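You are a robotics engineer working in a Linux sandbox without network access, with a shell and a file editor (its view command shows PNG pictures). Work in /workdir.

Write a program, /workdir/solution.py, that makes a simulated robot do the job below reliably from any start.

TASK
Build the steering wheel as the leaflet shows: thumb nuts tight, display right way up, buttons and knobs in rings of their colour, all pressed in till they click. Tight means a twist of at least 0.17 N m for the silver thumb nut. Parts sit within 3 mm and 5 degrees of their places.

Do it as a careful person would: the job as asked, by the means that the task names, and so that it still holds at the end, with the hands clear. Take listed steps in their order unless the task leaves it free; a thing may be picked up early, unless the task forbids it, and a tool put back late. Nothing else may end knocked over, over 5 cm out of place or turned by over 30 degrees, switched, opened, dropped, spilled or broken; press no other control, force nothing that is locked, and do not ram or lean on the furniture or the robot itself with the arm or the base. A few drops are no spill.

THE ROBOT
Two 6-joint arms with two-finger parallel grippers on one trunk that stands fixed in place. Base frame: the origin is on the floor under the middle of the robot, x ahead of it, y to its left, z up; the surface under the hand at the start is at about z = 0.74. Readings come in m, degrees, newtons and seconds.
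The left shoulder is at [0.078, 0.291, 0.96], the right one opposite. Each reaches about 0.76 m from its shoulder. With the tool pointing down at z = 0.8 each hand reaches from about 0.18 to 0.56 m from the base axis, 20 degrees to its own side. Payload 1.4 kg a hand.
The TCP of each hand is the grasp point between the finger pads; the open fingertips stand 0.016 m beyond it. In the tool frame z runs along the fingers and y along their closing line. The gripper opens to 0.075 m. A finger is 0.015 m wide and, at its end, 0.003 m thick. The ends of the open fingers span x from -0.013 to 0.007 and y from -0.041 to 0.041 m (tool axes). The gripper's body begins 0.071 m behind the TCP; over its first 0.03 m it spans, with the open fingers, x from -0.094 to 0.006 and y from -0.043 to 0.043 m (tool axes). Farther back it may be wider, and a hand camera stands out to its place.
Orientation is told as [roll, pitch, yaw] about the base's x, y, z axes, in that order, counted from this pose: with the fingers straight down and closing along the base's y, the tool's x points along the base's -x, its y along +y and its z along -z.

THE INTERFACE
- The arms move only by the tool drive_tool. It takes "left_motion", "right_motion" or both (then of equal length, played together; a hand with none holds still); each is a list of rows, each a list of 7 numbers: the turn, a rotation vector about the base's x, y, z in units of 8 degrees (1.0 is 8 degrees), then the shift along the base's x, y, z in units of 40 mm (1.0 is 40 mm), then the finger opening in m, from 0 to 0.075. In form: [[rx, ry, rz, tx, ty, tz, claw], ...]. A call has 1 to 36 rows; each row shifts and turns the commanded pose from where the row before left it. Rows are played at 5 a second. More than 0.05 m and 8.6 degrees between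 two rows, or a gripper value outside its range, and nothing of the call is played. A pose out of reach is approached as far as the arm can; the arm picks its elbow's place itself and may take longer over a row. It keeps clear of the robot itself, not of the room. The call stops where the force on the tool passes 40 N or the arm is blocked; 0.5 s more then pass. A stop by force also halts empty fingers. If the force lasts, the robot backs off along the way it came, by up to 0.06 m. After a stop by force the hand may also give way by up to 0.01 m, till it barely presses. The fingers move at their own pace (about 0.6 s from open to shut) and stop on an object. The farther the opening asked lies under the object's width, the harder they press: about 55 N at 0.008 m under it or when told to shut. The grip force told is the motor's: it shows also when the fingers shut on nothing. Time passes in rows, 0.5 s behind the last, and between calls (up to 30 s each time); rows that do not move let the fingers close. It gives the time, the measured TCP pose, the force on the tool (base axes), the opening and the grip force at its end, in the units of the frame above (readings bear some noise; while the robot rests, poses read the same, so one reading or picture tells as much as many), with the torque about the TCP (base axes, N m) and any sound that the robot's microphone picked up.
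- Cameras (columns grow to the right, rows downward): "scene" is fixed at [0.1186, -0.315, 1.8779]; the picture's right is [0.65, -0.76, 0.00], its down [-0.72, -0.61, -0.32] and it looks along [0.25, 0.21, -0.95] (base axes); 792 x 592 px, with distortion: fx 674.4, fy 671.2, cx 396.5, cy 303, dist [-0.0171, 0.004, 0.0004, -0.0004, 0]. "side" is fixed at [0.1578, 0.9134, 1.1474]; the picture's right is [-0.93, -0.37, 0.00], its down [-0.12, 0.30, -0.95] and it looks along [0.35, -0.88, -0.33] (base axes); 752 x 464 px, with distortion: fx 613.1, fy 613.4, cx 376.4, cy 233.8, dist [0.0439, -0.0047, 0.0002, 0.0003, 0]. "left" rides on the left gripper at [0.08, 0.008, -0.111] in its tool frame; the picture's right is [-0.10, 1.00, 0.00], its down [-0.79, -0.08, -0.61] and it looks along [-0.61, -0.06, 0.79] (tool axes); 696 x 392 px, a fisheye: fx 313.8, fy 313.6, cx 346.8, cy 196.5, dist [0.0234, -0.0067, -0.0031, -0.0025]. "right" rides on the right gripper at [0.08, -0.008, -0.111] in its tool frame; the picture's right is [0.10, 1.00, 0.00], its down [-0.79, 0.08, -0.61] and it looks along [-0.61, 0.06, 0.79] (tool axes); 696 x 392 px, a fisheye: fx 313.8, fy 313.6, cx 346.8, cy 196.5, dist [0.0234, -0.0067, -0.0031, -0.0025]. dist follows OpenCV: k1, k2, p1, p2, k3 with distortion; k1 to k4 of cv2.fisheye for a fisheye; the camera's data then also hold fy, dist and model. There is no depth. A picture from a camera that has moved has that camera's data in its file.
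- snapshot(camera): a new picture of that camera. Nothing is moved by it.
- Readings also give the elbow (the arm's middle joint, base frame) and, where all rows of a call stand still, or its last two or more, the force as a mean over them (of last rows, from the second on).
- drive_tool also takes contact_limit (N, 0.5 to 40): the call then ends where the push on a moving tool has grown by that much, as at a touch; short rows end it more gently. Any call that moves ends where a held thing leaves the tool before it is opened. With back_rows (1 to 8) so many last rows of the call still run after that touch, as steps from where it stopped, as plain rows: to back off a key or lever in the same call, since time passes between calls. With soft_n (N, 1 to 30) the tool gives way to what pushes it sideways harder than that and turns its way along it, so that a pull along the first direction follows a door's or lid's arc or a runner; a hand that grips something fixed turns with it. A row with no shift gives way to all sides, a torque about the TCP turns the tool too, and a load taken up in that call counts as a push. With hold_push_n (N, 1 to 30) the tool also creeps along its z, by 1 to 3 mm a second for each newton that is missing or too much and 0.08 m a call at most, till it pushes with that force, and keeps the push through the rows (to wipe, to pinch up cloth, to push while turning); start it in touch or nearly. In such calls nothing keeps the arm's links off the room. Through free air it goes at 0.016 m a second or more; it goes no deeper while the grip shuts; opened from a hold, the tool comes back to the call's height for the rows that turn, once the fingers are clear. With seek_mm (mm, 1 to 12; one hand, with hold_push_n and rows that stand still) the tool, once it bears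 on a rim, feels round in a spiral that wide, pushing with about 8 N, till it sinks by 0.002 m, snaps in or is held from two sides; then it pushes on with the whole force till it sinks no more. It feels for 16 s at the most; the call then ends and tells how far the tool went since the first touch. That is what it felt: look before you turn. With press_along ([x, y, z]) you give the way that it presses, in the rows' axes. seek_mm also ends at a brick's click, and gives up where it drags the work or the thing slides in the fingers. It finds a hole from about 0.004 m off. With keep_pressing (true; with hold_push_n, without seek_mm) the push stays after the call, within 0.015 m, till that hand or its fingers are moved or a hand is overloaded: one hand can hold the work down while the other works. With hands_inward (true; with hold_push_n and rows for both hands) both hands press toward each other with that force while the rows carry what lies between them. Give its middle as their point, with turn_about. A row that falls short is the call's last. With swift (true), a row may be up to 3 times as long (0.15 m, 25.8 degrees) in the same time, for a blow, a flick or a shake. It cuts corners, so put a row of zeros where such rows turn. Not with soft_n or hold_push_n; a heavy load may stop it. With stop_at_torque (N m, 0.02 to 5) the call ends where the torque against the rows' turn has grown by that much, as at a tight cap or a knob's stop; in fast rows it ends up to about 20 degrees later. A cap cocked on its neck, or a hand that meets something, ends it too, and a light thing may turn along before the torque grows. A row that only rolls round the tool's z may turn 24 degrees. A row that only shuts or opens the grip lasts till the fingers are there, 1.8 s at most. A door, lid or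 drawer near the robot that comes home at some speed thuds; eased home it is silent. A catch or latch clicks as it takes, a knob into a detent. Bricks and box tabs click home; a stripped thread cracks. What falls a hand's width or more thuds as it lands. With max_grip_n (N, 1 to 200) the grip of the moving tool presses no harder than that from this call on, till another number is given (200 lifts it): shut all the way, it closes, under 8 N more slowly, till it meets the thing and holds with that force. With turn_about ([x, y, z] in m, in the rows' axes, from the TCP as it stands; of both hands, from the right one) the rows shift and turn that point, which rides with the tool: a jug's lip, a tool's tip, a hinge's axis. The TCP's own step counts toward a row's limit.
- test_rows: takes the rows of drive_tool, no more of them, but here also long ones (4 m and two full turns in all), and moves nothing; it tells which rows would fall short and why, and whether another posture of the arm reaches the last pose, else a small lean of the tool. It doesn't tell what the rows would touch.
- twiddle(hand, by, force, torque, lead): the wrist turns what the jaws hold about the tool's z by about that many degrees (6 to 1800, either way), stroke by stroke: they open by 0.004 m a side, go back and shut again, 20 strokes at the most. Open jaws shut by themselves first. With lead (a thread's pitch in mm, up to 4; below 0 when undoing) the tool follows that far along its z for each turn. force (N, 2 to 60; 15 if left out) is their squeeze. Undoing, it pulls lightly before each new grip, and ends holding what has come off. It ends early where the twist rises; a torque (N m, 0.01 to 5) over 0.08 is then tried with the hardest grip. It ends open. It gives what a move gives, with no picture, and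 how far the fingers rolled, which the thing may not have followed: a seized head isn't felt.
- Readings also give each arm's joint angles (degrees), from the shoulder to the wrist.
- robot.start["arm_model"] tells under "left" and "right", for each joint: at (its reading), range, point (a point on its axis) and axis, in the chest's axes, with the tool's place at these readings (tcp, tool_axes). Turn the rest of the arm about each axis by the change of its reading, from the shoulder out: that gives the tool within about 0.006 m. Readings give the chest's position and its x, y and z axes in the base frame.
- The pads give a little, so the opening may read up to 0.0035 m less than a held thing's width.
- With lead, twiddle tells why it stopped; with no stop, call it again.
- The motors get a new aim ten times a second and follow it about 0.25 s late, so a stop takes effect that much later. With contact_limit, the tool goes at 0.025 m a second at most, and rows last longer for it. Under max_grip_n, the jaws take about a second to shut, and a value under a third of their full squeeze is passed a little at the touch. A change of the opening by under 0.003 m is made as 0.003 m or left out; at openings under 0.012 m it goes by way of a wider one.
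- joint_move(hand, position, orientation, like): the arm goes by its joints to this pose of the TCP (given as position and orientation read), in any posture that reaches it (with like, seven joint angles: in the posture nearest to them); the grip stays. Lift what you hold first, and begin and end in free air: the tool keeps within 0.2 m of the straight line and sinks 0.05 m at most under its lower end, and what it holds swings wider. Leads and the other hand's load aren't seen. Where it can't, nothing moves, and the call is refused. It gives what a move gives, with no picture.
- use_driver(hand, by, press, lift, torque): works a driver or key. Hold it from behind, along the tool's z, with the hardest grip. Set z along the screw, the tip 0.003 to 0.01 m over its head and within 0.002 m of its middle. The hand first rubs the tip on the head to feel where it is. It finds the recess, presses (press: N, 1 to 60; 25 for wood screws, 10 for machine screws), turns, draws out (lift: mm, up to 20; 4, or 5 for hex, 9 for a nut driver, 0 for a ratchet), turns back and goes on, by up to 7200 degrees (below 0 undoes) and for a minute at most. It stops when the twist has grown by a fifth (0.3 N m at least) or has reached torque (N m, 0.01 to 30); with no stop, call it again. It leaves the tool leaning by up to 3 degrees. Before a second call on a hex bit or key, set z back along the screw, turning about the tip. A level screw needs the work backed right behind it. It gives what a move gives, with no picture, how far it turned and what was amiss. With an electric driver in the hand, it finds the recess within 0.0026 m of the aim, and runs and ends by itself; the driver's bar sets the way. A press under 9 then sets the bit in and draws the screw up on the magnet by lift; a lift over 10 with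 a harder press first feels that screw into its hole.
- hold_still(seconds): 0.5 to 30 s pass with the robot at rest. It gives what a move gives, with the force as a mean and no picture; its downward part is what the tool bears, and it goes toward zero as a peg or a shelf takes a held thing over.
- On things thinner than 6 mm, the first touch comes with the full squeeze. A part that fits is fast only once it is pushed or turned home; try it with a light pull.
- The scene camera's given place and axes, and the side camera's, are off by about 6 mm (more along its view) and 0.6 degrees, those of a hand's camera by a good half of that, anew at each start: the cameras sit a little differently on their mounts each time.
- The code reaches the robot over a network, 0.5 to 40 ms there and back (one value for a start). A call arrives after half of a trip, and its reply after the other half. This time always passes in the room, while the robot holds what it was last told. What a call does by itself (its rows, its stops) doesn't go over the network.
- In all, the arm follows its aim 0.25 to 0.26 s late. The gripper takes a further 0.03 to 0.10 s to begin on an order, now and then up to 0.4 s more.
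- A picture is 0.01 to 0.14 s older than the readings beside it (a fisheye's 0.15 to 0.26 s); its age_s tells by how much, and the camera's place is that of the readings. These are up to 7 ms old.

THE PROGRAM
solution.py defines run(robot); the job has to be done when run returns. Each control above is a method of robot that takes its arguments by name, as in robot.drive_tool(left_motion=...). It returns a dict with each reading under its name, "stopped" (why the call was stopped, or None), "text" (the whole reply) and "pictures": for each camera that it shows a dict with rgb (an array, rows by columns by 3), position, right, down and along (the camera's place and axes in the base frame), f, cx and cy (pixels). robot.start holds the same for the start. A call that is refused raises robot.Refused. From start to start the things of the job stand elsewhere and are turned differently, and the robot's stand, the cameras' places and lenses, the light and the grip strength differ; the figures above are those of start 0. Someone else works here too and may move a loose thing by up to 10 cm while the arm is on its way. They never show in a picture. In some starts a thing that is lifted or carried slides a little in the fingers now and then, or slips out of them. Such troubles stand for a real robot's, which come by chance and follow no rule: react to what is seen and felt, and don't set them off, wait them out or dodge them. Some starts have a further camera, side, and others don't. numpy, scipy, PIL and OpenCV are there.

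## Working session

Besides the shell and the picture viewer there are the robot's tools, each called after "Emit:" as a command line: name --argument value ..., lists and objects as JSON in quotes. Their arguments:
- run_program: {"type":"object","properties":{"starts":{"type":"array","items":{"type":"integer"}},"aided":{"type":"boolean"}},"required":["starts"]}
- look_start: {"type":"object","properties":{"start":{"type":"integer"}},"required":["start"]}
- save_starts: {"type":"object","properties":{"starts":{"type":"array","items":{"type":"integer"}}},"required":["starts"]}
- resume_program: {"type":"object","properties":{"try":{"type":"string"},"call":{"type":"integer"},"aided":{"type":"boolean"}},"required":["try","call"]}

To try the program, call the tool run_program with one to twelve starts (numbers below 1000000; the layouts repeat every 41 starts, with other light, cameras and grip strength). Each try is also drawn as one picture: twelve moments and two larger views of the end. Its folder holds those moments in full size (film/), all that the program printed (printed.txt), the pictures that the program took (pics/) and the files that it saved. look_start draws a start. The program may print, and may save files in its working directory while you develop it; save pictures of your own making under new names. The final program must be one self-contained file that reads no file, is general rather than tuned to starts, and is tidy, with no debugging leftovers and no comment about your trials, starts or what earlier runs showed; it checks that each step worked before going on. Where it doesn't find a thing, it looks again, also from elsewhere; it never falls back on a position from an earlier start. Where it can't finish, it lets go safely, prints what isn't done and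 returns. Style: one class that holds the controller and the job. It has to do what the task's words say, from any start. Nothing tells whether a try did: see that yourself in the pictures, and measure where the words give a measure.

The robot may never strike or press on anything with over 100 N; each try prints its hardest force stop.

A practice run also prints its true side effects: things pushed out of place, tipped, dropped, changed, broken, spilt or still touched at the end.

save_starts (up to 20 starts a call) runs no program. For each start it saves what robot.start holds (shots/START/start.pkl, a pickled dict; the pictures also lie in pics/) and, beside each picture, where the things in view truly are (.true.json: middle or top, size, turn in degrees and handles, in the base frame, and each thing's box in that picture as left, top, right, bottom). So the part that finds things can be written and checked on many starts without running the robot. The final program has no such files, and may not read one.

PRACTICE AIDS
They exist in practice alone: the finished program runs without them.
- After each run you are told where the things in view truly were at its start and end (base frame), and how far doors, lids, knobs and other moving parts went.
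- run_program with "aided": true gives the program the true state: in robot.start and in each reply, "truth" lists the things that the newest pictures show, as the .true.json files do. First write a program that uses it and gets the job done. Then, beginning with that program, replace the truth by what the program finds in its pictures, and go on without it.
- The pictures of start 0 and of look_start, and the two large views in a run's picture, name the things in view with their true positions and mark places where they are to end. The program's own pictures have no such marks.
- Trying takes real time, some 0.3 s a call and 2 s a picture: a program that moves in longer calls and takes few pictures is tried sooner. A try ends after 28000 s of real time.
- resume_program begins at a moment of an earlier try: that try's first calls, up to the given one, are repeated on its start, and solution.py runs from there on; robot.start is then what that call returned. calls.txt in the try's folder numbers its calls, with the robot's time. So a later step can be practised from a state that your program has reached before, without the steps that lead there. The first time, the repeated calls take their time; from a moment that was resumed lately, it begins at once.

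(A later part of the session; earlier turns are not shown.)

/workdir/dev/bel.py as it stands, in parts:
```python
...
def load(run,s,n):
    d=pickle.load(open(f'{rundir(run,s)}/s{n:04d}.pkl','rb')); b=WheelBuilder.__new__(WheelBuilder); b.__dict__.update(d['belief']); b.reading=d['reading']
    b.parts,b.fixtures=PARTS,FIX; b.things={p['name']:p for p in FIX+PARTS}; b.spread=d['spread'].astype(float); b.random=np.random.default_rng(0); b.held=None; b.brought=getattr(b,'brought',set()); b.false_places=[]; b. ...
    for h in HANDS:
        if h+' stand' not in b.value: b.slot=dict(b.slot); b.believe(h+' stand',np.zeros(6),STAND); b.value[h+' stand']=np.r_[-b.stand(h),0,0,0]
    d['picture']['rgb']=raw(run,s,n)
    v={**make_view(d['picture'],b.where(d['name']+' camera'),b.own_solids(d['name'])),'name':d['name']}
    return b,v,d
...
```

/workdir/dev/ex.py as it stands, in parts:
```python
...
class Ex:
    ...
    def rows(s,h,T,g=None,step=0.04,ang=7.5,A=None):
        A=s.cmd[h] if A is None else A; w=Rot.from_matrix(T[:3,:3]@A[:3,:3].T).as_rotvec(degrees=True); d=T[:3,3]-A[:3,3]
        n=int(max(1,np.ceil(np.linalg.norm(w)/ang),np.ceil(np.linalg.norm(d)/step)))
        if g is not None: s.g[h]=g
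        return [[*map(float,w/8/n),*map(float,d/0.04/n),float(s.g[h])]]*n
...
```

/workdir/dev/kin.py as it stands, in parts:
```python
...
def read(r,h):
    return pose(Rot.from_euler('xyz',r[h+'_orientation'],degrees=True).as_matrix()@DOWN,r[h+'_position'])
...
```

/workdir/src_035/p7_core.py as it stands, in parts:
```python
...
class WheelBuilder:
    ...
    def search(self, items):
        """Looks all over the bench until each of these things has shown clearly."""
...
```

```bash
cd /workdir && dev/L 035 93 919 995 170 | grep -v "^\[[0-9]*\] d . n1 " | grep -v "see . \(rack\|tray\)" | cut -c1-175 | head -120
```

```text
[919] see r wheel plate ok 0.89 n248 [0.1 -0.2 -0.4 0. 0.1 -0.] sd [3. 3. 4. 0.4 0.6 0.4] | true [598 -96 800] y-90 t0 bel-true [2. 1.2 -0.5] y-90 t0
[919] seen_at_seat -> (([-0.1, 0.1, 0.5, -0.4, 0.3, -0.]), '| true [551 -42 805] y-37 t0 bel-true [1.7 0.9 -0.2] y-90 t0')
[919] ==== gold knob t2036
[919] plan -> right cost 4.86 tool [737 -497 763 -72 44 36] rel pitch 54 w24.6 ROUGH -17 36
[920] d r n20 t2042 [650 -526 818 13 48 0] e50 F [0.2 -0.6 0.6] tz -0.03 w74.9 g0 
[922] spot r gold knob 0.78 p0.88 e0.96 r0 [740 -503 748 -144 0] | true [742 -501 751] y78 t0 bel-true [-1.9 -1.9 0.] y-144 t0
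[923] d r n8 t2047 [663 -480 828 -16 40 0] e47 F [2.1 -0.5 -0.4] tz 0.04 w74.9 g0 
[925] see r gold knob ok 0.99 n75 [2.5 2.1 2.5 -0. -0.3 4.] sd [4.2 4.9 5.1 0.4 0.6 6.9] | true [742 -501 751] y78 t0 bel-true [-1. -0.9 0.] y-140 t0
[925] plan -> right cost 4.63 tool [732 -502 762 -36 49 32] rel pitch 56 w24.8 ROUGH -55 32
[927] d r n10 t2053 [716 -522 804 -36 48 31] e43 F [-0.1 -0.9 0.6] tz -0.04 w32.4 g0 
[929] see r gold knob ok 0.96 n109 [-0.4 -1.9 0.2 -0.1 0.1 1.6] sd [3.8 4.7 5. 0.5 0.6 5.5] | true [742 -501 751] y78 t0 bel-true [-1.1 -1.5 0.] y-139 t0
[930] d r n8 t2057 [724 -514 783 -35 48 32] e38 {'contact_limit': 15} F [-4.7 2. 0.6] tz -0.03 w32.4 g0 
[932] see r gold knob ok 0.86 n116 [1.7 3.6 0.3 -0.1 -0. 0.4] sd [2.9 2.8 3.5 0.4 0.5 4.] | true [742 -501 751] y78 t0 bel-true [-0.4 -0.5 0.] y-139 t0
[933] d r n6 t2060 [729 -507 772 -34 49 32] e35 {'contact_limit': 15} F [-3.5 1.4 0.3] tz -0.02 w32.4 g0 
[934] d r n6 t2062 [733 -501 763 -34 49 32] e32 {'contact_limit': 15} F [-4.1 0.3 0.4] tz 0.04 w32.4 g0 
[936] d r n6 t2064 [737 -501 793 -33 51 33] e36 F [3.8 -1.8 -1.9] tz 0.01 w22.6 g55 
[938] see r gold knob NO 0.30/0.41 n93 [0.2 -1.4 0.4 -2.5 -1.6 -1.6] sd [1.4 1.3 1.4 1.9 2.4 2.1] | true [745 -500 780] y78 t1 bel-true [-0.5 2.3 2.2] y-33 t33
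[938] plan_load -> sqTrue w22.6 seat
[939] d r n16 t2070 [544 -150 875 15 49 1] e108 F [2.8 -0.4 -1.3] tz 0.02 w22.6 g55 
[940] see r gold knob NO 0.20/0.40 n92 [0.6 -1.2 1.2 -0.4 -2.2 -0.1] sd [1.5 1.1 1.5 1.7 2.9 1.5] | true [552 -149 864] y130 t32 bel-true [-3.2 1.8 -0.4] y15 t2
[940] see r wheel plate ok 0.73/0.74 n254 [0.2 -0.1 0.3 -0.2 -0.1 0.] sd [3.5 3.9 4.7 0.4 0.6 0.5] | true [598 -96 800] y-90 t0 bel-true [1.9 1.2 -0.5] y-90 t0
[940] look_at_work -> (([-4.7, 1.9, 58.4]), 'tilt 1.8')
[941] d r n8 t2074 [546 -150 854 15 50 1] e110 {'contact_limit': 15} F [-0.4 -0.6 0.3] tz 0.02 w22.6 g55 
[942] see r gold knob NO 0.26/0.43 n93 [0.8 -0.5 0.4 0.1 -4.1 -0.1] sd [1.5 1.1 1.5 1.7 3. 1.5] | true [554 -149 844] y130 t32 bel-true [-3.8 1.1 -2.4] y15 t1
[942] see r wheel plate ok 0.74/0.75 n268 [-0.3 0.3 -1.4 0. 0.2 0.] sd [1.8 1.8 2.5 0.2 0.4 0.3] | true [598 -96 800] y-90 t0 bel-true [2. 1.2 -0.5] y-90 t0
[942] look_at_work -> (([-2.9, 1. , 38.1]), 'tilt 0.8')
[943] d r n7 t2078 [545 -151 836 15 50 0] e112 {'contact_limit': 15} F [0.2 -1.6 0.9] tz -0.01 w22.6 g55 
[944] see r gold knob NO 0.26/0.34 n85 [0.9 -1.1 2.1 0.2 -2. -0.1] sd [1.5 1.1 1.5 1.7 3. 1.5] | true [553 -150 824] y130 t33 bel-true [-3.2 0.9 -0.9] y15 t0
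[944] see r wheel plate ok 0.69/0.69 n256 [0. 0.1 -0. -0. 0. -0.1] sd [1.6 1.6 2.4 0.2 0.3 0.3] | true [598 -96 800] y-90 t0 bel-true [2. 1.2 -0.5] y-90 t0
[944] look_at_work -> (([-3.4, -0.1, 18.4]), 'tilt 0.3')
[945] d r n6 t2081 [545 -152 830 15 50 0] e112 {'contact_limit': 15} F [-1.5 -0.6 0.7] tz 0.05 w22.6 g55 
[946] d r n3 t2082 [546 -151 829 15 50 0] e112 {'contact_limit': 15} F [-0.8 -1.6 0.5] tz 0.05 w22.6 g55 
[947] d r n7 t2084 [550 -151 824 15 51 0] e112 {'hold_push_n': 3} F [-3. -0.9 3.4] tz -0.02 w22.6 g55 
[948] d r n6 t2086 [550 -150 824 15 51 0] e112 {'hold_push_n': 3} F [-3.7 -1.1 4.1] tz -0.01 w22.6 g55 
[949] see r gold knob NO 0.30/0.38 n107 [0.9 -1. -1.6 0.8 -0.4 0.1] sd [1.5 1.1 1.6 1.7 3. 1.6] | true [558 -149 813] y131 t33 bel-true [-3.2 0.3 -1.7] y15 t0
[949] see r wheel plate ok 0.54/0.47 n249 [-0.2 -0.6 -0.7 -0. 0. -0.2] sd [3.4 3.8 5.1 0.4 0.7 0.5] | true [598 -96 800] y-90 t0 bel-true [2. 1.2 -0.5] y-90 t0
[949] look_at_work -> (([1.9, 0.9, 7.2]), 'tilt 0.5')
[949] height_over_seat -> 6.7
[950] d r n2 t2105 [543 -150 818 15 56 -1] e118 {'hold_push_n': 8, 'seek_mm': 5} F [-2.7 -0.6 8.3] tz -0.03 w21.8 g54 {'went since the first tou': [-0.0053, -0.0022, -0.0
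[951] see r gold knob ok WIDE 0.27/0.60 n62 [-0.1 -0.8 1.5 3.8 -16.5 -0.7] sd [4.2 1.6 4.3 3.9 9.2 2.8] | true [552 -153 812] y149 t56 bel-true [-3.5 3.4 -4.5] y14 t22
[951] see r wheel plate ok 0.46/0.43 n321 [-2.3 1.6 -2.8 -0.2 0.3 -0.1] sd [3.8 4.5 5.6 0.5 0.8 0.6] | true [598 -96 800] y-90 t0 bel-true [1.9 1.2 -0.5] y-90 t0
[951] look_at_work -> (([-1.3, -2. , 5.4]), 'tilt 22.8')
[951] height_over_seat -> 3.2
[951] press 
[952] d r n3 t2107 [543 -150 816 14 55 -2] e118 F [-13.2 -5.3 23.1] tz -0.03 w21.8 g55 
[953] d r n3 t2108 [540 -152 809 14 55 -2] e119 F [-13.8 -5. 24.4] tz -0.04 w21.8 g55 
[954] d r n3 t2110 [547 -150 818 14 57 -2] e119 F [-6.1 -1.6 9.1] tz -0.02 w22.2 g55 row 3: the force on the tool passed its limit at 42 N (the readings are from after th
[955] d r n5 t2111 [547 -151 817 14 57 -2] e119 F [-7.5 -2.5 13.5] tz -0.01 w22.2 g56 
[956] see r gold knob NO 0.35/0.53 n102 [0. -0.7 2.1 2.9 0.3 0.8] sd [1.5 1.1 1.6 1.7 3. 1.6] | true [555 -152 812] y150 t57 bel-true [-2.3 2.5 -6.7] y14 t7
[956] see r wheel plate NO 0.44/0.44 n354 [-1.5 -0.3 -3.4 0. 0.4 -0.2] sd [4.1 4.6 6.2 0.5 0.8 0.7] | true [598 -96 800] y-90 t0 bel-true [2. 1.2 -0.5] y-90 t0
[956] look_at_work -> (([-0.2, -0.4, 0.6]), 'tilt 6.6')
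[956] height_over_seat -> 0.2
[957] d r n6 t2115 [543 -151 818 14 55 -2] e119 {'hold_push_n': 2} F [2.1 0.6 4.5] tz -0.01 w22.2 g55 
[957] release 
[959] d r n6 t2117 [519 -157 835 15 48 -2] e117 F [0.6 0.3 -1.] tz -0.02 w33.1 g0 
[960] see r wheel plate ok 0.61/0.63 n198 [-0.8 0.9 -0.3 0.1 0.3 0.1] sd [3.4 3.4 4.9 0.4 0.6 0.5] | true [598 -96 800] y-90 t0 bel-true [1.9 1.2 -0.5] y-90 t0
[960] seen_at_seat -> (None, '| true [551 -153 811] y149 t57 bel-true [2.3 3.9 -6.2] y-90 t0')
[961] d r n13 t2122 [539 -156 856 62 18 0] e57 F [-1.2 -0.1 0.8] tz -0.05 w74.5 g0 
[963] see r wheel plate ok 0.75/0.76 n219 [-0.4 -1.1 -1.6 -0.1 0.2 -0.] sd [3.3 3.8 4.2 0.4 0.6 0.5] | true [598 -96 800] y-90 t0 bel-true [1.9 1.2 -0.5] y-90 t0
[963] seen_at_seat -> (([0.7, -0.4, 1.8, -0.7, -1.9, 0.]), '| true [551 -153 811] y149 t57 bel-true [2.3 3.9 -6.2] y-90 t0')
[963] press_home 
[965] d r n10 t2128 [548 -149 874 16 16 1] e50 F [-1.8 -0.9 0.4] tz -0.02 w0.0 g42 
[967] see r wheel plate ok 0.87 n206 [-0.2 0.7 -0.3 -0.1 0. 0.1] sd [3. 3.5 3.8 0.4 0.6 0.5] | true [598 -96 800] y-90 t0 bel-true [2. 1.2 -0.5] y-90 t0
[968] d r n7 t2131 [549 -149 853 15 17 1] e55 {'contact_limit': 15} F [-3.2 -1.1 0.] tz 0.05 w0.0 g42 
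[970] see r wheel plate ok 0.85 n208 [0.1 0.5 0.1 -0. 0. 0.] sd [1.7 1.7 2.2 0.2 0.3 0.3] | true [598 -96 800] y-90 t0 bel-true [2. 1.2 -0.5] y-90 t0
[971] d r n5 t2134 [551 -149 842 15 18 0] e57 {'contact_limit': 15} F [1.5 0.8 5.3] tz -0.01 w0.0 g42 
[972] d r n7 t2136 [551 -149 842 15 18 0] e58 {'hold_push_n': 3} F [1.1 0.5 3.9] tz 0.03 w0.0 g42 
[972] press 
[973] d r n3 t2137 [550 -149 840 15 18 0] e58 F [1.5 -0.3 10.6] tz 0.01 w0.0 g42 
[974] d r n3 t2138 [550 -151 839 15 18 0] e58 F [0. 0.1 16.8] tz 0.02 w0.0 g42 
[975] d r n3 t2139 [549 -150 837 15 17 0] e58 F [-2.5 -0.3 22.] tz 0.06 w0.0 g42 
[976] d r n3 t2140 [547 -151 834 15 17 0] e59 F [-1.7 0.8 27.9] tz 0.01 w0.0 g42 
[977] d r n3 t2141 [545 -152 829 15 16 0] e59 F [-2.5 -0.7 30.6] tz 0.04 w0.0 g42 
[978] d r n3 t2142 [545 -152 827 15 16 0] e59 F [-1.6 -0.6 36.7] tz -0.01 w0.0 g41 
[979] d r n3 t2143 [551 -149 839 15 18 0] e59 F [-1.4 0.7 13.7] tz -0.02 w0.4 g1 row 2: the force on the tool passed its limit at 42 N (the readings are from after the st
[980] d r n3 t2144 [551 -146 837 15 18 1] e58 F [-1.9 0. 16.8] tz 0.01 w0.0 g1 
[981] d r n6 t2146 [538 -152 865 15 14 0] e51 F [-1.2 0.2 -0.7] tz 0.01 w0.0 g0 
[983] see r wheel plate ok 0.80/0.80 n212 [0.6 -2. 0.4 -0.1 -0. -0.2] sd [3.2 3. 3.9 0.4 0.6 0.4] | true [598 -96 800] y-90 t0 bel-true [2. 1.2 -0.5] y-90 t0
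[983] seen_at_seat -> (None, '| true [551 -151 812] y148 t70 bel-true [2.3 1.9 -7.2] y-90 t0')
[984] d r n11 t2152 [542 -161 853 61 18 -1] e58 F [1.6 1.1 0.8] tz -0.03 w74.5 g0 
[986] see r wheel plate ok 0.78/0.70 n194 [0.9 -0.3 -0.7 0.1 -0. 0.] sd [3. 3.5 3.8 0.4 0.6 0.5] | true [598 -96 800] y-90 t0 bel-true [2. 1.2 -0.5] y-90 t0
[986] seen_at_seat -> (([-0.2, 0.2, 5.8, -0.4, -0.8, 0.]), '| true [551 -151 812] y148 t70 bel-true [2.3 1.9 -7.2] y-90 t0')
[987] d r n19 t2157 [545 -145 856 -42 19 0] e48 F [-0.7 -1. 1.] tz 0.02 w74.5 g0 
[991] see r wheel plate ok 0.88 n245 [-0.5 0.6 -0.2 -0.1 0.1 0.2] sd [3.2 3.8 4.1 0.4 0.6 0.5] | true [598 -96 800] y-90 t0 bel-true [2. 1.2 -0.5] y-90 t0
[991] seen_at_seat -> (([1. , 1.1, 4.9, -0.8, -1.7, 0.1]), '| true [551 -151 812] y148 t70 bel-true [2.3 1.9 -7.2] y-90 t0')
[991] TROUBLE in confirm the gold knob does not sit at its seat
[991] recover 
[992] d r n6 t2162 [548 -146 895 -42 19 0] e36 F [-3. -1.7 -0.1] tz -0.02 w74.5 g0 
[992] ==== gold knob t2162
[992] plan -> right cost 0.02 tool [551 -150 821 15 16 0] rel pitch 16 w22.0 seat
[993] d r n18 t2168 [539 -169 874 61 19 0] e58 F [2.9 0.4 0.6] tz -0.05 w74.5 g0 
[994] see r wheel plate ok 0.70/0.71 n238 [0.2 -0.9 -1.3 0. 0.2 -0.1] sd [0.4 0.7 1.4 0.2 0.2 0.2] | true [598 -96 800] y-90 t0 bel-true [2. 1.2 -0.5] y-90 t0
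[994] spot r gold knob 0.54 p0.61 e0.69 r1 [551 -154 813 70 90] | true [551 -151 812] y148 t70 bel-true [1.2 -0. 0.6] y70 t90
[995] d r n16 t2173 [536 -135 884 -27 20 0] e54 F [-2.6 -2.1 -1.1] tz 0.04 w74.5 g0 
```

```bash
cd /workdir && dev/L 035 93 1052 1190 175 | grep -v "^\[[0-9]*\] d . n1 " | grep -v "see . \(rack\|tray\)" | grep -v "see . wheel plate ok" | cut -c1-180 | head -130
```

```text
[1052] seen_at_seat -> (([0. , 0.1, -2.2, 0.4, 0.6, -0.]), '| true [552 -150 805] y22 t0 bel-true [1.4 0.8 -0.2] y-90 t0')
[1052] ==== display t2284
[1052] plan -> right cost 2.34 tool [655 -418 763 -42 38 0] rel pitch 38 w49.2 ROUGH -13 -0
[1053] d l n32 t2294 [170 565 967 69 7 0] e98 F [0.2 2.4 0.3] tz 0.0 w31.2 g0 
[1054] d r n18 t2299 [598 -442 850 17 29 0] e54 F [-4.4 1.1 -0.6] tz -0.01 w74.5 g0 
[1056] spot r display 0.73 p0.77 e0.96 r0 [663 -424 748 -55 0] | true [661 -423 752] y-55 t0 bel-true [1.7 -1.4 -0.] y-55 t0
[1057] d r n5 t2303 [600 -428 843 4 29 0] e61 F [1. -1.1 -0.2] tz 0.01 w74.5 g0 
[1058] see r display ok 0.95 n180 [1. -0.1 -0.9 0.3 0.1 0.1] sd [0.8 0.7 0.6 0.2 0.2 0.5] | true [661 -423 752] y-55 t0 bel-true [2.8 -1.3 -0.3] y-55 t0
[1058] plan -> right cost 2.39 tool [660 -419 762 -54 44 0] rel pitch 44 w43.3 ROUGH -1 -0
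[1060] d r n12 t2311 [661 -419 809 -54 44 -1] e43 F [-0.2 -0.5 0.5] tz 0.04 w56.6 g0 
[1062] see r display ok 0.91 n259 [0.6 -2.5 0. 0.1 -0.1 -0.4] sd [3.2 4. 4.4 0.4 0.7 0.6] | true [661 -423 752] y-55 t0 bel-true [3. -1.3 -0.3] y-55 t0
[1063] d r n8 t2314 [661 -418 786 -54 44 0] e45 {'contact_limit': 15} F [0.1 0. 1.2] tz 0.04 w56.6 g0 
[1065] see r display ok 0.79/0.80 n274 [-0.5 -2. 0.1 -0.2 0.1 -0.3] sd [1.8 1.6 2.7 0.3 0.4 0.3] | true [661 -423 752] y-55 t0 bel-true [3.1 -1.3 -0.4] y-55 t0
[1066] d r n6 t2318 [661 -418 773 -54 44 0] e47 {'contact_limit': 15} F [-4.4 0.6 0.8] tz 0.02 w56.6 g0 
[1067] d r n6 t2320 [660 -418 764 -54 44 0] e47 {'contact_limit': 15} F [-1.3 0.4 1.4] tz 0.04 w56.6 g0 
[1069] d r n6 t2323 [661 -421 792 -55 45 0] e46 F [3.4 -0.4 -0.9] tz 0.03 w43.3 g54 
[1071] see r display ok 0.69/0.72 n274 [0.1 -1.7 0.8 -1. -0.2 -0.6] sd [1.2 1.4 1.5 2.6 2.1 1.5] | true [661 -426 778] y-55 t0 bel-true [2.7 -1.3 3.] y-55 t1
[1071] plan_load -> sqTrue w43.3 place [400 -378 748 -100 0] tool [402 -372 763 -99 44 0]
[1071] lay_down 
[1072] d r n13 t2329 [403 -372 797 -100 43 0] e107 F [-0.2 -0.4 0.3] tz 0.0 w43.3 g54 
[1073] see r display NO 0.21/0.15 n274 [0. -0.2 -0. 0. 0. -0.] sd [0.3 0.8 0.3 0.3 0.4 0.2] | true [403 -378 785] y-101 t1 bel-true [-1.7 -1.5 1.] y-101 t0
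[1074] d r n8 t2332 [403 -372 778 -100 44 0] e108 {'contact_limit': 15} F [-0.9 -0.2 0.5] tz 0.0 w43.3 g55 
[1075] d r n8 t2334 [402 -372 766 -100 44 0] e108 {'hold_push_n': 3} F [-0.5 -0.4 0.3] tz 0.0 w43.3 g55 
[1076] d r n6 t2336 [402 -375 763 -100 45 0] e108 {'hold_push_n': 3} F [-0.9 -0.1 2.9] tz -0.04 w43.3 g54 
[1077] d r n6 t2338 [402 -375 763 -100 45 0] e108 {'hold_push_n': 3} F [-0.9 -0. 4.] tz -0.02 w43.3 g55 
[1077] release 
[1079] d r n6 t2340 [403 -375 799 -100 44 1] e107 F [0.8 -0.5 -1.5] tz -0.03 w54.2 g0 
[1079] ==== display t2340
[1079] plan -> right cost 1.70 tool [395 -381 768 72 36 -18] rel pitch 40 w47.8 seat
[1080] d r n23 t2346 [374 -392 862 31 9 0] e110 F [0.9 0.3 0.4] tz -0.04 w74.9 g0 
[1081] spot r display 0.82 p0.84 e0.98 r0 [404 -379 748 -100 0] | true [403 -379 752] y-101 t0 bel-true [1.2 0.1 -0.] y-100 t0
[1082] d r n16 t2352 [387 -355 863 -57 10 0] e110 F [0.6 0.7 0.2] tz 0.05 w74.9 g0 
[1083] see r display ok 0.98 n179 [0.4 -0.5 -0.7 0.2 -0.3 0.] sd [0.7 0.7 0.7 0.2 0.2 0.3] | true [403 -379 752] y-101 t0 bel-true [1.3 -0.2 -0.2] y-100 t0
[1083] plan -> right cost 1.70 tool [399 -382 768 72 36 -18] rel pitch 40 w47.8 seat
[1085] d r n23 t2361 [384 -379 810 71 36 -17] e133 F [0.7 0.3 0.5] tz -0.05 w58.1 g0 
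[1086] see r display ok 0.89 n246 [0.5 1.4 -3.2 -0.9 0.1 -0.1] sd [3.7 3.2 2.9 0.5 0.7 0.5] | true [403 -379 752] y-101 t0 bel-true [1.5 0.1 -0.3] y-101 t0
[1087] d r n8 t2363 [393 -379 789 72 36 -18] e133 {'contact_limit': 15} F [-0.4 0.2 1.7] tz 0.02 w58.1 g0 
[1088] see r display ok 0.90 n268 [-1.4 3.3 -0.5 -0.1 0.3 0.1] sd [2.1 1.8 1.7 0.3 0.4 0.3] | true [403 -379 752] y-101 t0 bel-true [1.4 0.3 -0.3] y-101 t0
[1089] d r n5 t2365 [397 -378 778 71 36 -18] e134 {'contact_limit': 15} F [-0.7 0.4 0.2] tz 0.0 w58.1 g0 
[1090] d r n6 t2367 [399 -381 768 71 36 -18] e133 {'contact_limit': 15} F [-1.6 1.6 0.8] tz -0.04 w58.1 g0 
[1092] d r n6 t2370 [403 -382 801 71 36 -19] e132 F [-0.1 -1.4 -2.2] tz 0.02 w46.4 g54 
[1093] see r display ok 0.89 n280 [-0.6 -0.2 -0.5 -0.1 0.2 -2.6] sd [1.1 1.5 1.5 2.8 1.7 1.7] | true [405 -380 784] y-103 t1 bel-true [1.2 0.5 0.5] y-104 t1
[1093] plan_load -> sqTrue w46.4 seat
[1094] d r n16 t2374 [649 -100 873 85 37 -18] e32 F [-4. -0.3 -0.9] tz 0.03 w46.4 g54 
[1096] see r display ok 0.85 n280 [-0.1 -0. 0. 0.1 -0.2 -0.2] sd [0.3 0.7 0.4 0.4 0.4 0.3] | true [648 -98 855] y-89 t0 bel-true [1.2 5.7 -1.2] y-89 t0
[1096] look_at_work -> (([-1. , 2.3, 48.5]), 'tilt 0.3')
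[1097] d r n7 t2377 [644 -99 850 85 36 -17] e36 {'contact_limit': 15} F [-1. 0.8 0.4] tz 0.02 w46.4 g54 
[1099] see r display ok 0.80/0.80 n290 [-0.1 0.2 -0.1 0. 0.1 -0.2] sd [0.2 0.6 0.4 0.4 0.3 0.3] | true [644 -99 836] y-90 t1 bel-true [2.1 3.2 -1.6] y-90 t1
[1099] look_at_work -> (([-5.8, 0.7, 29.1]), 'tilt 1.3')
[1100] d r n6 t2381 [644 -100 834 85 36 -17] e40 {'contact_limit': 15} F [-0.7 0. 0.] tz 0.04 w46.4 g54 
[1102] see r display ok 0.80/0.81 n290 [-0. 0. 0. 0.1 -0.1 -0.1] sd [0.2 0.6 0.4 0.4 0.3 0.3] | true [646 -102 820] y-90 t1 bel-true [1.3 4.9 -0.5] y-90 t1
[1102] look_at_work -> (([-3.9, -2. , 13.]), 'tilt 1.0')
[1103] d r n5 t2385 [647 -100 832 85 36 -18] e40 {'contact_limit': 15} F [1.3 0.9 0.4] tz 0.01 w46.4 g55 
[1104] d r n6 t2387 [650 -99 826 85 37 -19] e42 {'hold_push_n': 3} F [1.1 -0. 2.2] tz -0.04 w46.4 g54 
[1105] d r n6 t2388 [651 -99 827 85 37 -19] e42 {'hold_push_n': 3} F [-0.2 0. 3.3] tz 0.0 w46.4 g54 
[1107] see r display ok 0.82/0.83 n290 [-0.1 0.2 0.1 -0.5 0.3 -0.3] sd [0.2 0.6 0.3 0.4 0.3 0.3] | true [652 -101 814] y-90 t1 bel-true [1.3 5.7 -2.6] y-90 t0
[1107] look_at_work -> (([2.6, -0.6, 6.8]), 'tilt 0.5')
[1107] height_over_seat -> 6.3
[1108] d r n2 t2408 [651 -98 822 86 40 -16] e36 {'hold_push_n': 8, 'seek_mm': 5} F [-1.6 -0.6 7.9] tz 0.01 w46.4 g53 {'went since the first tou': [-0.0021, 0.0035, -0.0032]}
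[1110] see r display ok WIDE 0.43/0.79 n278 [-0.2 3.3 -0.6 -4.2 1.2 -2.5] sd [1.4 4. 3.9 8.7 2.5 3.6] | true [650 -96 811] y-90 t3 bel-true [2.7 5.5 -5.1] y-90 t3
[1110] look_at_work -> (([0.7, 7.9, 3.3]), 'tilt 2.7')
[1110] height_over_seat -> 2.1
[1110] press 
[1111] d r n3 t2412 [650 -98 819 86 41 -16] e35 F [-2.8 0.9 15.1] tz 0.01 w46.4 g53 
[1112] d r n3 t2414 [649 -99 817 86 41 -16] e37 F [-5. -0.2 22.3] tz -0.01 w46.4 g54 
[1113] d r n3 t2415 [646 -99 812 86 41 -15] e37 F [-6.4 -1.4 26.3] tz 0.08 w46.4 g53 
[1114] d r n3 t2416 [644 -100 805 86 41 -14] e36 F [-3.4 -1.3 32.] tz 0.06 w46.4 g53 
[1115] d r n3 t2417 [643 -99 803 86 41 -13] e36 F [-8.4 -3.4 37.2] tz 0.17 w46.4 g53 
[1116] d r n8 t2419 [650 -98 819 86 41 -15] e34 F [-6.2 -0.2 14.5] tz 0.1 w46.4 g53 
[1118] see r display ok WIDE 0.41/0.83 n268 [-0.1 4.1 -0.7 -4.3 1.1 -2.6] sd [1.3 4. 3.9 8.7 2.6 3.5] | true [650 -96 810] y-90 t4 bel-true [1.2 6.9 -7.3] y-90 t4
[1118] look_at_work -> (([0.8, 8.8, 2.5]), 'tilt 3.6')
[1118] height_over_seat -> inf
[1119] d r n6 t2424 [651 -99 822 86 40 -15] e31 {'hold_push_n': 2} F [-4.4 2.6 5.4] tz -0.04 w46.4 g53 
[1120] d r n9 t2426 [647 -116 840 85 36 -17] e36 F [-1.1 -0.3 -0.2] tz -0.02 w46.4 g54 
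[1122] see r display ok WIDE 0.43/0.78 n281 [0.2 4.4 -1.3 -3.9 1. -3.] sd [1.4 4. 3.9 8.7 2.5 3.7] | true [647 -118 826] y-92 t4 bel-true [2.5 9.6 -2.4] y-92 t5
[1122] look_at_work -> (([-1.8, -13.4, 17.4]), 'tilt 4.9')
[1123] d r n7 t2430 [644 -114 844 86 38 -18] e43 {'contact_limit': 15} F [4.8 1.3 -1.4] tz 0.01 w46.4 g54 
[1125] see r display ok 0.76/0.77 n279 [-0.1 0.2 -0.1 0.1 0.1 0.] sd [0.3 1.7 0.7 0.5 0.5 0.3] | true [644 -116 830] y-91 t2 bel-true [1.8 10.3 -2.2] y-91 t3
[1125] look_at_work -> (([-5.5, -10.7, 21.9]), 'tilt 2.7')
[1126] d r n5 t2434 [647 -108 841 87 40 -19] e44 {'contact_limit': 15} F [-0.5 0.1 0.1] tz -0.01 w46.4 g54 
[1128] see r display ok 0.77/0.77 n278 [0. 0.3 -0.2 -0.1 -0.2 -0.1] sd [0.3 1.4 0.5 0.4 0.4 0.3] | true [648 -110 829] y-90 t0 bel-true [1.1 11.2 -4.6] y-90 t1
[1128] look_at_work -> (([-1.6, -4.5, 20.2]), 'tilt 0.8')
[1129] d r n7 t2437 [651 -106 838 87 41 -19] e44 {'contact_limit': 15} F [-4.6 -1.2 -0.4] tz -0.02 w46.4 g54 
[1130] d r n5 t2439 [645 -107 830 87 40 -18] e46 {'contact_limit': 15} F [2.9 0.7 -0.2] tz -0.03 w46.4 g54 
[1131] d r n5 t2440 [647 -106 834 87 41 -19] e45 {'contact_limit': 15} F [-2. -0.7 -1.] tz 0.02 w46.4 g53 
[1132] d r n6 t2442 [649 -105 826 87 41 -19] e46 {'hold_push_n': 3} F [-1.2 -0.2 1.2] tz -0.03 w46.4 g54 
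[1133] d r n6 t2444 [650 -104 826 87 41 -20] e46 {'hold_push_n': 3} F [-1.7 -0.9 3.8] tz -0.08 w46.4 g53 
[1135] see r display ok 0.78/0.80 n278 [-0.1 0.2 0. -0.5 0.1 -0.3] sd [0.2 1.2 0.4 0.4 0.4 0.3] | true [651 -106 814] y-89 t1 bel-true [1.5 11.9 -3.5] y-90 t1
[1135] look_at_work -> (([2.2, -0.1, 5.9]), 'tilt 0.8')
[1135] height_over_seat -> 5.3
[1136] d r n2 t2463 [647 -114 824 90 45 -25] e59 {'hold_push_n': 8, 'seek_mm': 7} F [-0.7 -0.1 7.6] tz 0.06 w46.4 g54 {'went since the first tou': [-0.0021, -0.0064, -0.0001]}
[1137] see r display ok WIDE 0.53/0.76 n268 [-0.2 1.4 -0. -3.1 0.4 -1.9] sd [1.8 4.2 3.7 8.2 2.6 4.5] | true [651 -111 815] y-86 t7 bel-true [-0.2 9.7 -5.6] y-86 t6
[1137] look_at_work -> (([2.1, -3.3, 6.9]), 'tilt 6.6')
[1137] height_over_seat -> 5.3
[1137] press 
[1138] d r n3 t2466 [646 -115 821 90 45 -25] e60 F [-0.8 1.5 13.] tz 0.09 w46.0 g52 
[1139] d r n3 t2467 [645 -115 818 90 45 -24] e59 F [-3.4 0.2 20.3] tz 0.08 w46.0 g52 
[1140] d r n3 t2468 [642 -115 810 90 45 -23] e60 F [-3.5 0.3 24.7] tz 0.11 w46.0 g52 
[1141] d r n3 t2469 [641 -115 806 90 45 -23] e59 F [-3.7 -1.5 31.6] tz 0.19 w46.0 g52 
[1142] d r n3 t2470 [640 -113 804 90 46 -22] e59 F [-3.1 -3. 38.3] tz 0.3 w46.0 g51 
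[1143] d r n8 t2471 [648 -109 822 90 48 -25] e59 F [-2.3 -3.5 11.1] tz 0.09 w46.0 g52 row 2: the force on the tool passed its limit at 40 N (the readings are from after the st
[1144] see r display ok WIDE 0.23/0.69 n267 [-0.8 0.1 0.7 -6.3 1.7 -3.5] sd [1.8 4.2 3.7 8.2 2.6 4.4] | true [651 -111 814] y-87 t5 bel-true [-0.7 14.1 -6.] y-87 t5
[1144] look_at_work -> (([1.4, -3.9, 7.]), 'tilt 4.8')
[1144] height_over_seat -> 4.3
[1145] d r n6 t2475 [649 -108 826 90 48 -26] e59 {'hold_push_n': 2} F [-0.6 -1. 5.5] tz -0.04 w46.0 g52 
[1145] release 
[1147] d r n6 t2478 [625 -111 852 90 46 -23] e64 F [2.7 0.3 -0.8] tz 0.04 w57.3 g0 
[1148] seen_at_seat -> (([2.6, -0.5, 4. , -0.4, -0.9, -0.1]), '| true [651 -109 814] y-90 t1 bel-true [0. 14.4 -8.7] y-90 t0')
[1148] press_home 
[1150] d r n15 t2483 [631 -101 872 16 41 1] e59 F [0.1 -0.7 -0.5] tz 0.05 w0.0 g43 
[1152] d r n7 t2486 [634 -99 856 15 42 1] e61 {'contact_limit': 15} F [0.8 -0.2 0.] tz 0.04 w0.0 g42 
[1154] d r n6 t2489 [637 -99 844 15 42 0] e61 {'contact_limit': 15} F [-2.8 -1.3 0.3] tz 0.02 w0.0 g42 
[1155] d r n7 t2491 [639 -98 836 15 43 0] e62 {'hold_push_n': 3} F [-1. -0.7 1.8] tz -0.01 w0.0 g42 
[1156] d r n6 t2492 [641 -98 836 15 43 0] e63 {'hold_push_n': 3} F [-0.8 -0.1 3.4] tz 0.01 w0.0 g42 
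[1156] press 
[1157] d r n3 t2494 [642 -97 833 15 43 0] e63 F [-3.8 -1.2 9.7] tz 0.01 w0.0 g42 
[1158] d r n3 t2495 [642 -98 831 15 44 0] e63 F [-5.1 -1.9 19.1] tz 0.01 w0.0 g42 
[1159] d r n3 t2496 [639 -99 826 15 43 0] e64 F [-8.2 -2.8 25.] tz -0.03 w0.0 g42 
[1160] d r n3 t2497 [640 -98 819 15 43 0] e64 F [-3. -1.6 25.2] tz 0.02 w0.0 g43 
[1161] d r n3 t2498 [640 -99 816 15 43 0] e64 F [-7.4 -3.7 35.1] tz 0.01 w0.0 g42 
[1162] d r n3 t2499 [651 -96 832 14 46 0] e64 F [-1.2 0.5 7.4] tz -0.04 w0.0 g0 row 3: the force on the tool passed its limit at 44 N (the readings are from after the stop) 
[1163] d r n5 t2501 [650 -95 831 14 45 0] e62 F [-0.6 -1.1 9.7] tz -0.01 w0.0 g0 
[1164] d r n6 t2502 [617 -105 841 15 36 0] e59 F [1.6 0.4 -1.5] tz 0.03 w0.0 g0 
[1165] seen_at_seat -> (None, '| true [671 -105 814] y-95 t22 bel-true [-20. 10.4 -8.7] y-90 t0')
[1166] d r n12 t2507 [603 -183 876 64 37 0] e51 F [0.9 0.3 0.3] tz -0.06 w74.5 g0 
[1170] seen_at_seat -> (None, '| true [671 -105 814] y-95 t22 bel-true [-20. 10.4 -8.7] y-90 t0')
[1171] d r n12 t2513 [565 -103 891 5 27 0] e56 F [4.7 0.8 0.4] tz 0.02 w74.5 g0 
[1173] seen_at_seat -> (None, '| true [671 -105 814] y-95 t22 bel-true [-20. 10.4 -8.7] y-90 t0')
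[1173] TROUBLE in confirm the display does not sit at its seat
[1173] recover 
```

```bash
cd /workdir && dev/L 035 93 1094 1148 175 | grep "see . wheel plate" | cut -c1-120; dev/M 035 93 1096 1107 1110 1128 cols=2 w=900
```

```text
[1096] see r wheel plate ok 0.95 n165 [-0.9 -0.2 0.2 -0.1 0.1 0.] sd [3.2 3.7 4.3 0.4 0.7 0.5] | true [598 -96 800] y-90
[1099] see r wheel plate ok 0.94 n196 [0.8 -1.8 -0.2 -0. -0.1 -0.2] sd [1.8 1.7 2.5 0.2 0.4 0.2] | true [598 -96 800] y-
[1102] see r wheel plate ok 0.98 n198 [0.1 -0.5 1.1 -0. -0.1 0.] sd [1.8 1.9 2.5 0.2 0.4 0.3] | true [598 -96 800] y-90 
[1107] see r wheel plate ok 0.98 n172 [-0.3 -0.1 -0.6 0.1 0. 0.] sd [3.2 3.7 4.5 0.4 0.7 0.5] | true [598 -96 800] y-90 
[1110] see r wheel plate ok 0.76/0.52 n185 [0.9 -3.6 -2.6 -0.6 -0.1 -0.2] sd [3.5 4.2 5. 0.4 0.8 0.6] | true [598 -96 80
[1118] see r wheel plate ok 0.78/0.64 n175 [-0.9 -3.1 -4.7 -0.8 0.2 -0.1] sd [4. 4.5 5.8 0.5 1. 0.6] | true [598 -96 800
[1122] see r wheel plate ok 0.95 n199 [0.1 -0.8 0.8 -0.1 -0.2 0.1] sd [3.3 3.6 4.6 0.4 0.8 0.5] | true [598 -96 800] y-9
[1125] see r wheel plate ok 0.98 n189 [0.2 -0.5 0.6 0.1 -0.1 -0.] sd [1.9 2.1 2.7 0.2 0.4 0.3] | true [598 -96 800] y-90
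[1128] see r wheel plate ok 1.00 n166 [-0.4 0.2 -1.1 0. 0. 0.1] sd [1.6 1.3 2.3 0.2 0.4 0.2] | true [598 -96 800] y-90 t
[1135] see r wheel plate ok 0.94 n157 [-0.6 0.5 -0.6 -0.1 0.1 0.1] sd [3.5 3.8 4.9 0.4 0.8 0.5] | true [598 -96 800] y-9
[1137] see r wheel plate ok 0.64/0.44 n216 [-2. -3. -2.4 -0.8 0.4 -0.5] sd [3.9 4.4 5.4 0.4 0.9 0.6] | true [598 -96 800
[1144] see r wheel plate ok 0.83/0.66 n205 [-1.9 1.3 -3.9 0.2 0.2 0.3] sd [4.3 4.6 6. 0.5 1. 0.6] | true [598 -96 800] y
[1148] see r wheel plate ok 0.88 n161 [-1.4 2. 0.5 -0.2 -0. 0.2] sd [3.7 3.6 4.7 0.4 0.8 0.5] | true [598 -96 800] y-90 
```

View /workdir/v/a.png

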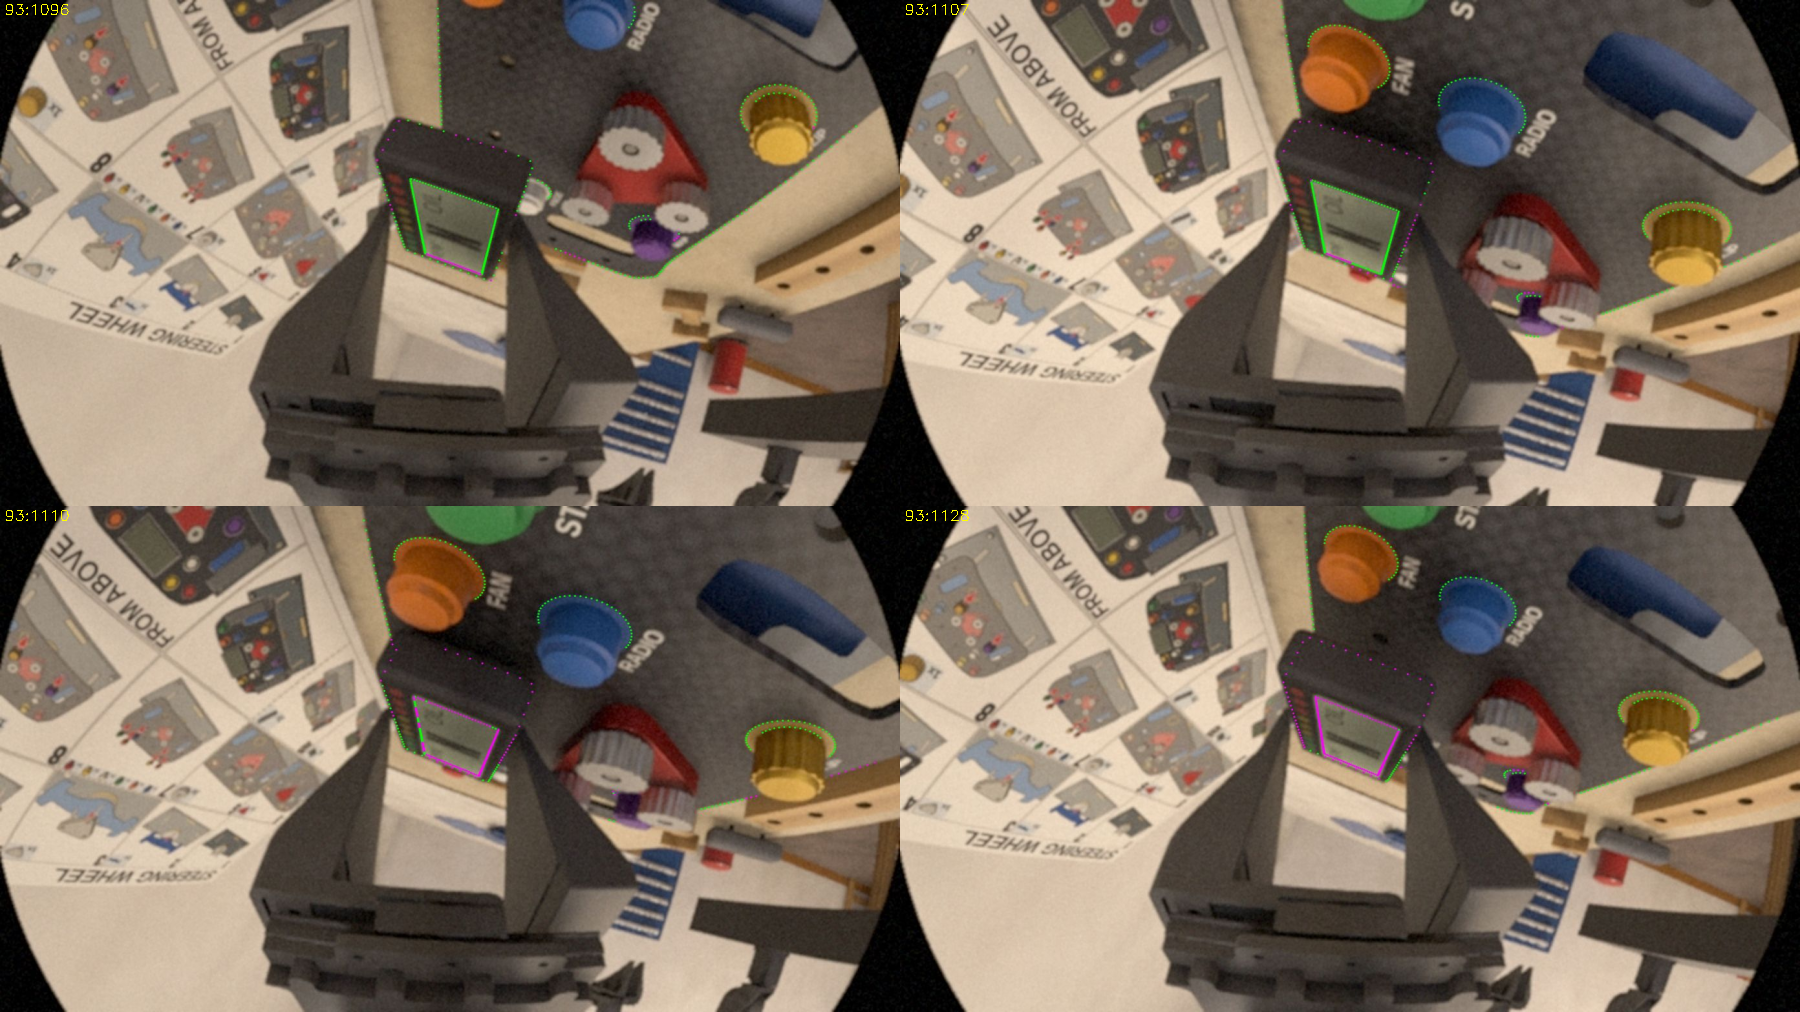

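```bash
cd /workdir && cat > dev/relerr.py <<'E'
import re,glob,sys
import numpy as np
np.set_printoptions(precision=1,suppress=True,linewidth=200)
name=sys.argv[1]
num=r'\[([-0-9. ]+)\]'
for f in sorted(glob.glob('runs/0[3-9]*_start*/log.txt')):
    L=open(f).read().split('\n'); tool=None; rows=[]; cur=None;wheel=None
    for l in L:
        m=re.match(r'\[(\d+)\]\s+d . n\d+ t\d+ '+num,l)
        if m: tool=np.array(m[2].split(),float)
        m=re.search(r'see . '+name+r' (ok|NO).*bel-true '+num,l)
        if m: cur=(np.array(m[2].split(),float),l)
        m=re.search(r'see . wheel plate ok.*bel-true '+num,l)
        if m: wheel=np.array(m[1].split(),float)
        if 'look_at_work' in l and cur is not None and wheel is not None and cur[1].split(']')[0]==l.split(']')[0]:
            rows.append((l.split(']')[0][1:],tool,cur[0]-wheel,cur[1]))
    if len(rows)>=3:
        n,tool,e,l=rows[min(3,len(rows)-1)]
        a=np.radians(tool[3]); fw=np.array([np.cos(a),np.sin(a)])
        print(f.split('/')[1],n,'tool',tool.astype(int),'fwd %.1f side %.1f z %.1f'%(e[:2]@fw,e[:2]@[-fw[1],fw[0]],e[2]),'looks',len(rows),re.search(r'(ok|NO)[^[]*',l)[0])
E
python dev/relerr.py display; python - <<'E'
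import json,glob
for f in glob.glob('/workdir/shots/0/pics/*scene.true.json')[:1]:
    for t in json.load(open(f)) if isinstance(json.load(open(f)),list) else json.load(open(f)).get('things',[]):
        if 'display' in t['name']: print(t)
E
```

```text
034_start62 498 tool [500 -50 824  89  11   1] fwd 0.7 side 0.5 z -2.4 looks 6 ok 0.83/0.83 n294 
034_start63 733 tool [551   2 829  87  31  -7] fwd 1.0 side 1.7 z -1.3 looks 5 ok 0.84/0.83 n295 
034_start64 485 tool [550  36 829  90  43  -2] fwd 3.7 side 2.1 z -1.1 looks 6 ok 0.74/0.75 n265 
034_start69 947 tool [ 553 -151  828   89   28    0] fwd 2.8 side 0.6 z -1.9 looks 10 ok 0.84/0.85 n315 
034_start70 666 tool [ 551 -100  818  -90  -17   -1] fwd 0.1 side -1.4 z -1.4 looks 5 ok 0.80/0.81 n298 
034_start72 983 tool [602  74 830 -86  53   8] fwd 5.2 side -3.6 z -1.0 looks 6 ok 0.61/0.63 n272 
034_start74 674 tool [ 553 -101  859   90   28   -1] fwd 0.9 side 0.6 z -1.1 looks 7 ok 0.84/0.86 n296 
034_start75 833 tool [548   8 825 -90  37   8] fwd -301.9 side -16.3 z 52.0 looks 4 NO 0.43/0.48 n315 
034_start76 613 tool [649   3 828  82  49 -19] fwd 2.9 side 1.6 z -0.8 looks 6 ok 0.69/0.72 n296 
034_start77 656 tool [552  -5 829  90  44   2] fwd 1.0 side 1.5 z -1.4 looks 5 ok 0.72/0.72 n283 
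034_start78 957 tool [498 -99 827  91  12  -2] fwd -1.3 side 0.6 z -0.3 looks 4 ok 0.81/0.82 n286 
035_start82 854 tool [547 -48 825  86  25  -8] fwd 1.9 side 1.0 z -0.8 looks 4 ok 0.86 n288 
035_start83 1147 tool [ 495 -495  827 -136  -12   -1] fwd 0.6 side -1.3 z -0.7 looks 5 ok 0.80/0.81 n300 
035_start84 1249 tool [647  35 821 -81  51  17] fwd -1.2 side -4.7 z -1.5 looks 5 ok WIDE 0.47/0.70 n240 
035_start85 890 tool [ 554 -138  828   89   48    1] fwd 2.2 side 0.9 z -0.5 looks 5 ok 0.68/0.70 n313 
035_start87 969 tool [549 -94 823  90  24  -8] fwd -0.3 side 0.2 z -0.4 looks 4 ok 0.82/0.82 n299 
035_start88 965 tool [551   1 830  86  30  -7] fwd 3.8 side 3.1 z -1.4 looks 6 ok 0.80/0.82 n293 
035_start89 959 tool [601 -91 863  84  25 -11] fwd 3.8 side 0.8 z -1.3 looks 9 ok 0.89 n298 
035_start90 978 tool [500 -91 819  90   1   0] fwd 1.0 side 0.7 z -2.5 looks 4 ok 0.82/0.82 n298 
035_start91 919 tool [ 598 -126  820   90   48   -8] fwd 0.1 side 1.0 z -0.8 looks 5 ok 0.71/0.72 n242 
035_start93 1107 tool [651 -99 827  85  37 -19] fwd 4.5 side 1.1 z -2.1 looks 12 ok 0.82/0.83 n290 
{'name': 'dash display', 'centre': [0.527, -0.415, 0.756], 'size': [0.082, 0.044, 0.024], 'yaw': -90.0, 'tilt': 0, 'foot_top_z': [0.744, 0.768], 'box': [563, 353, 618, 403]}
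```

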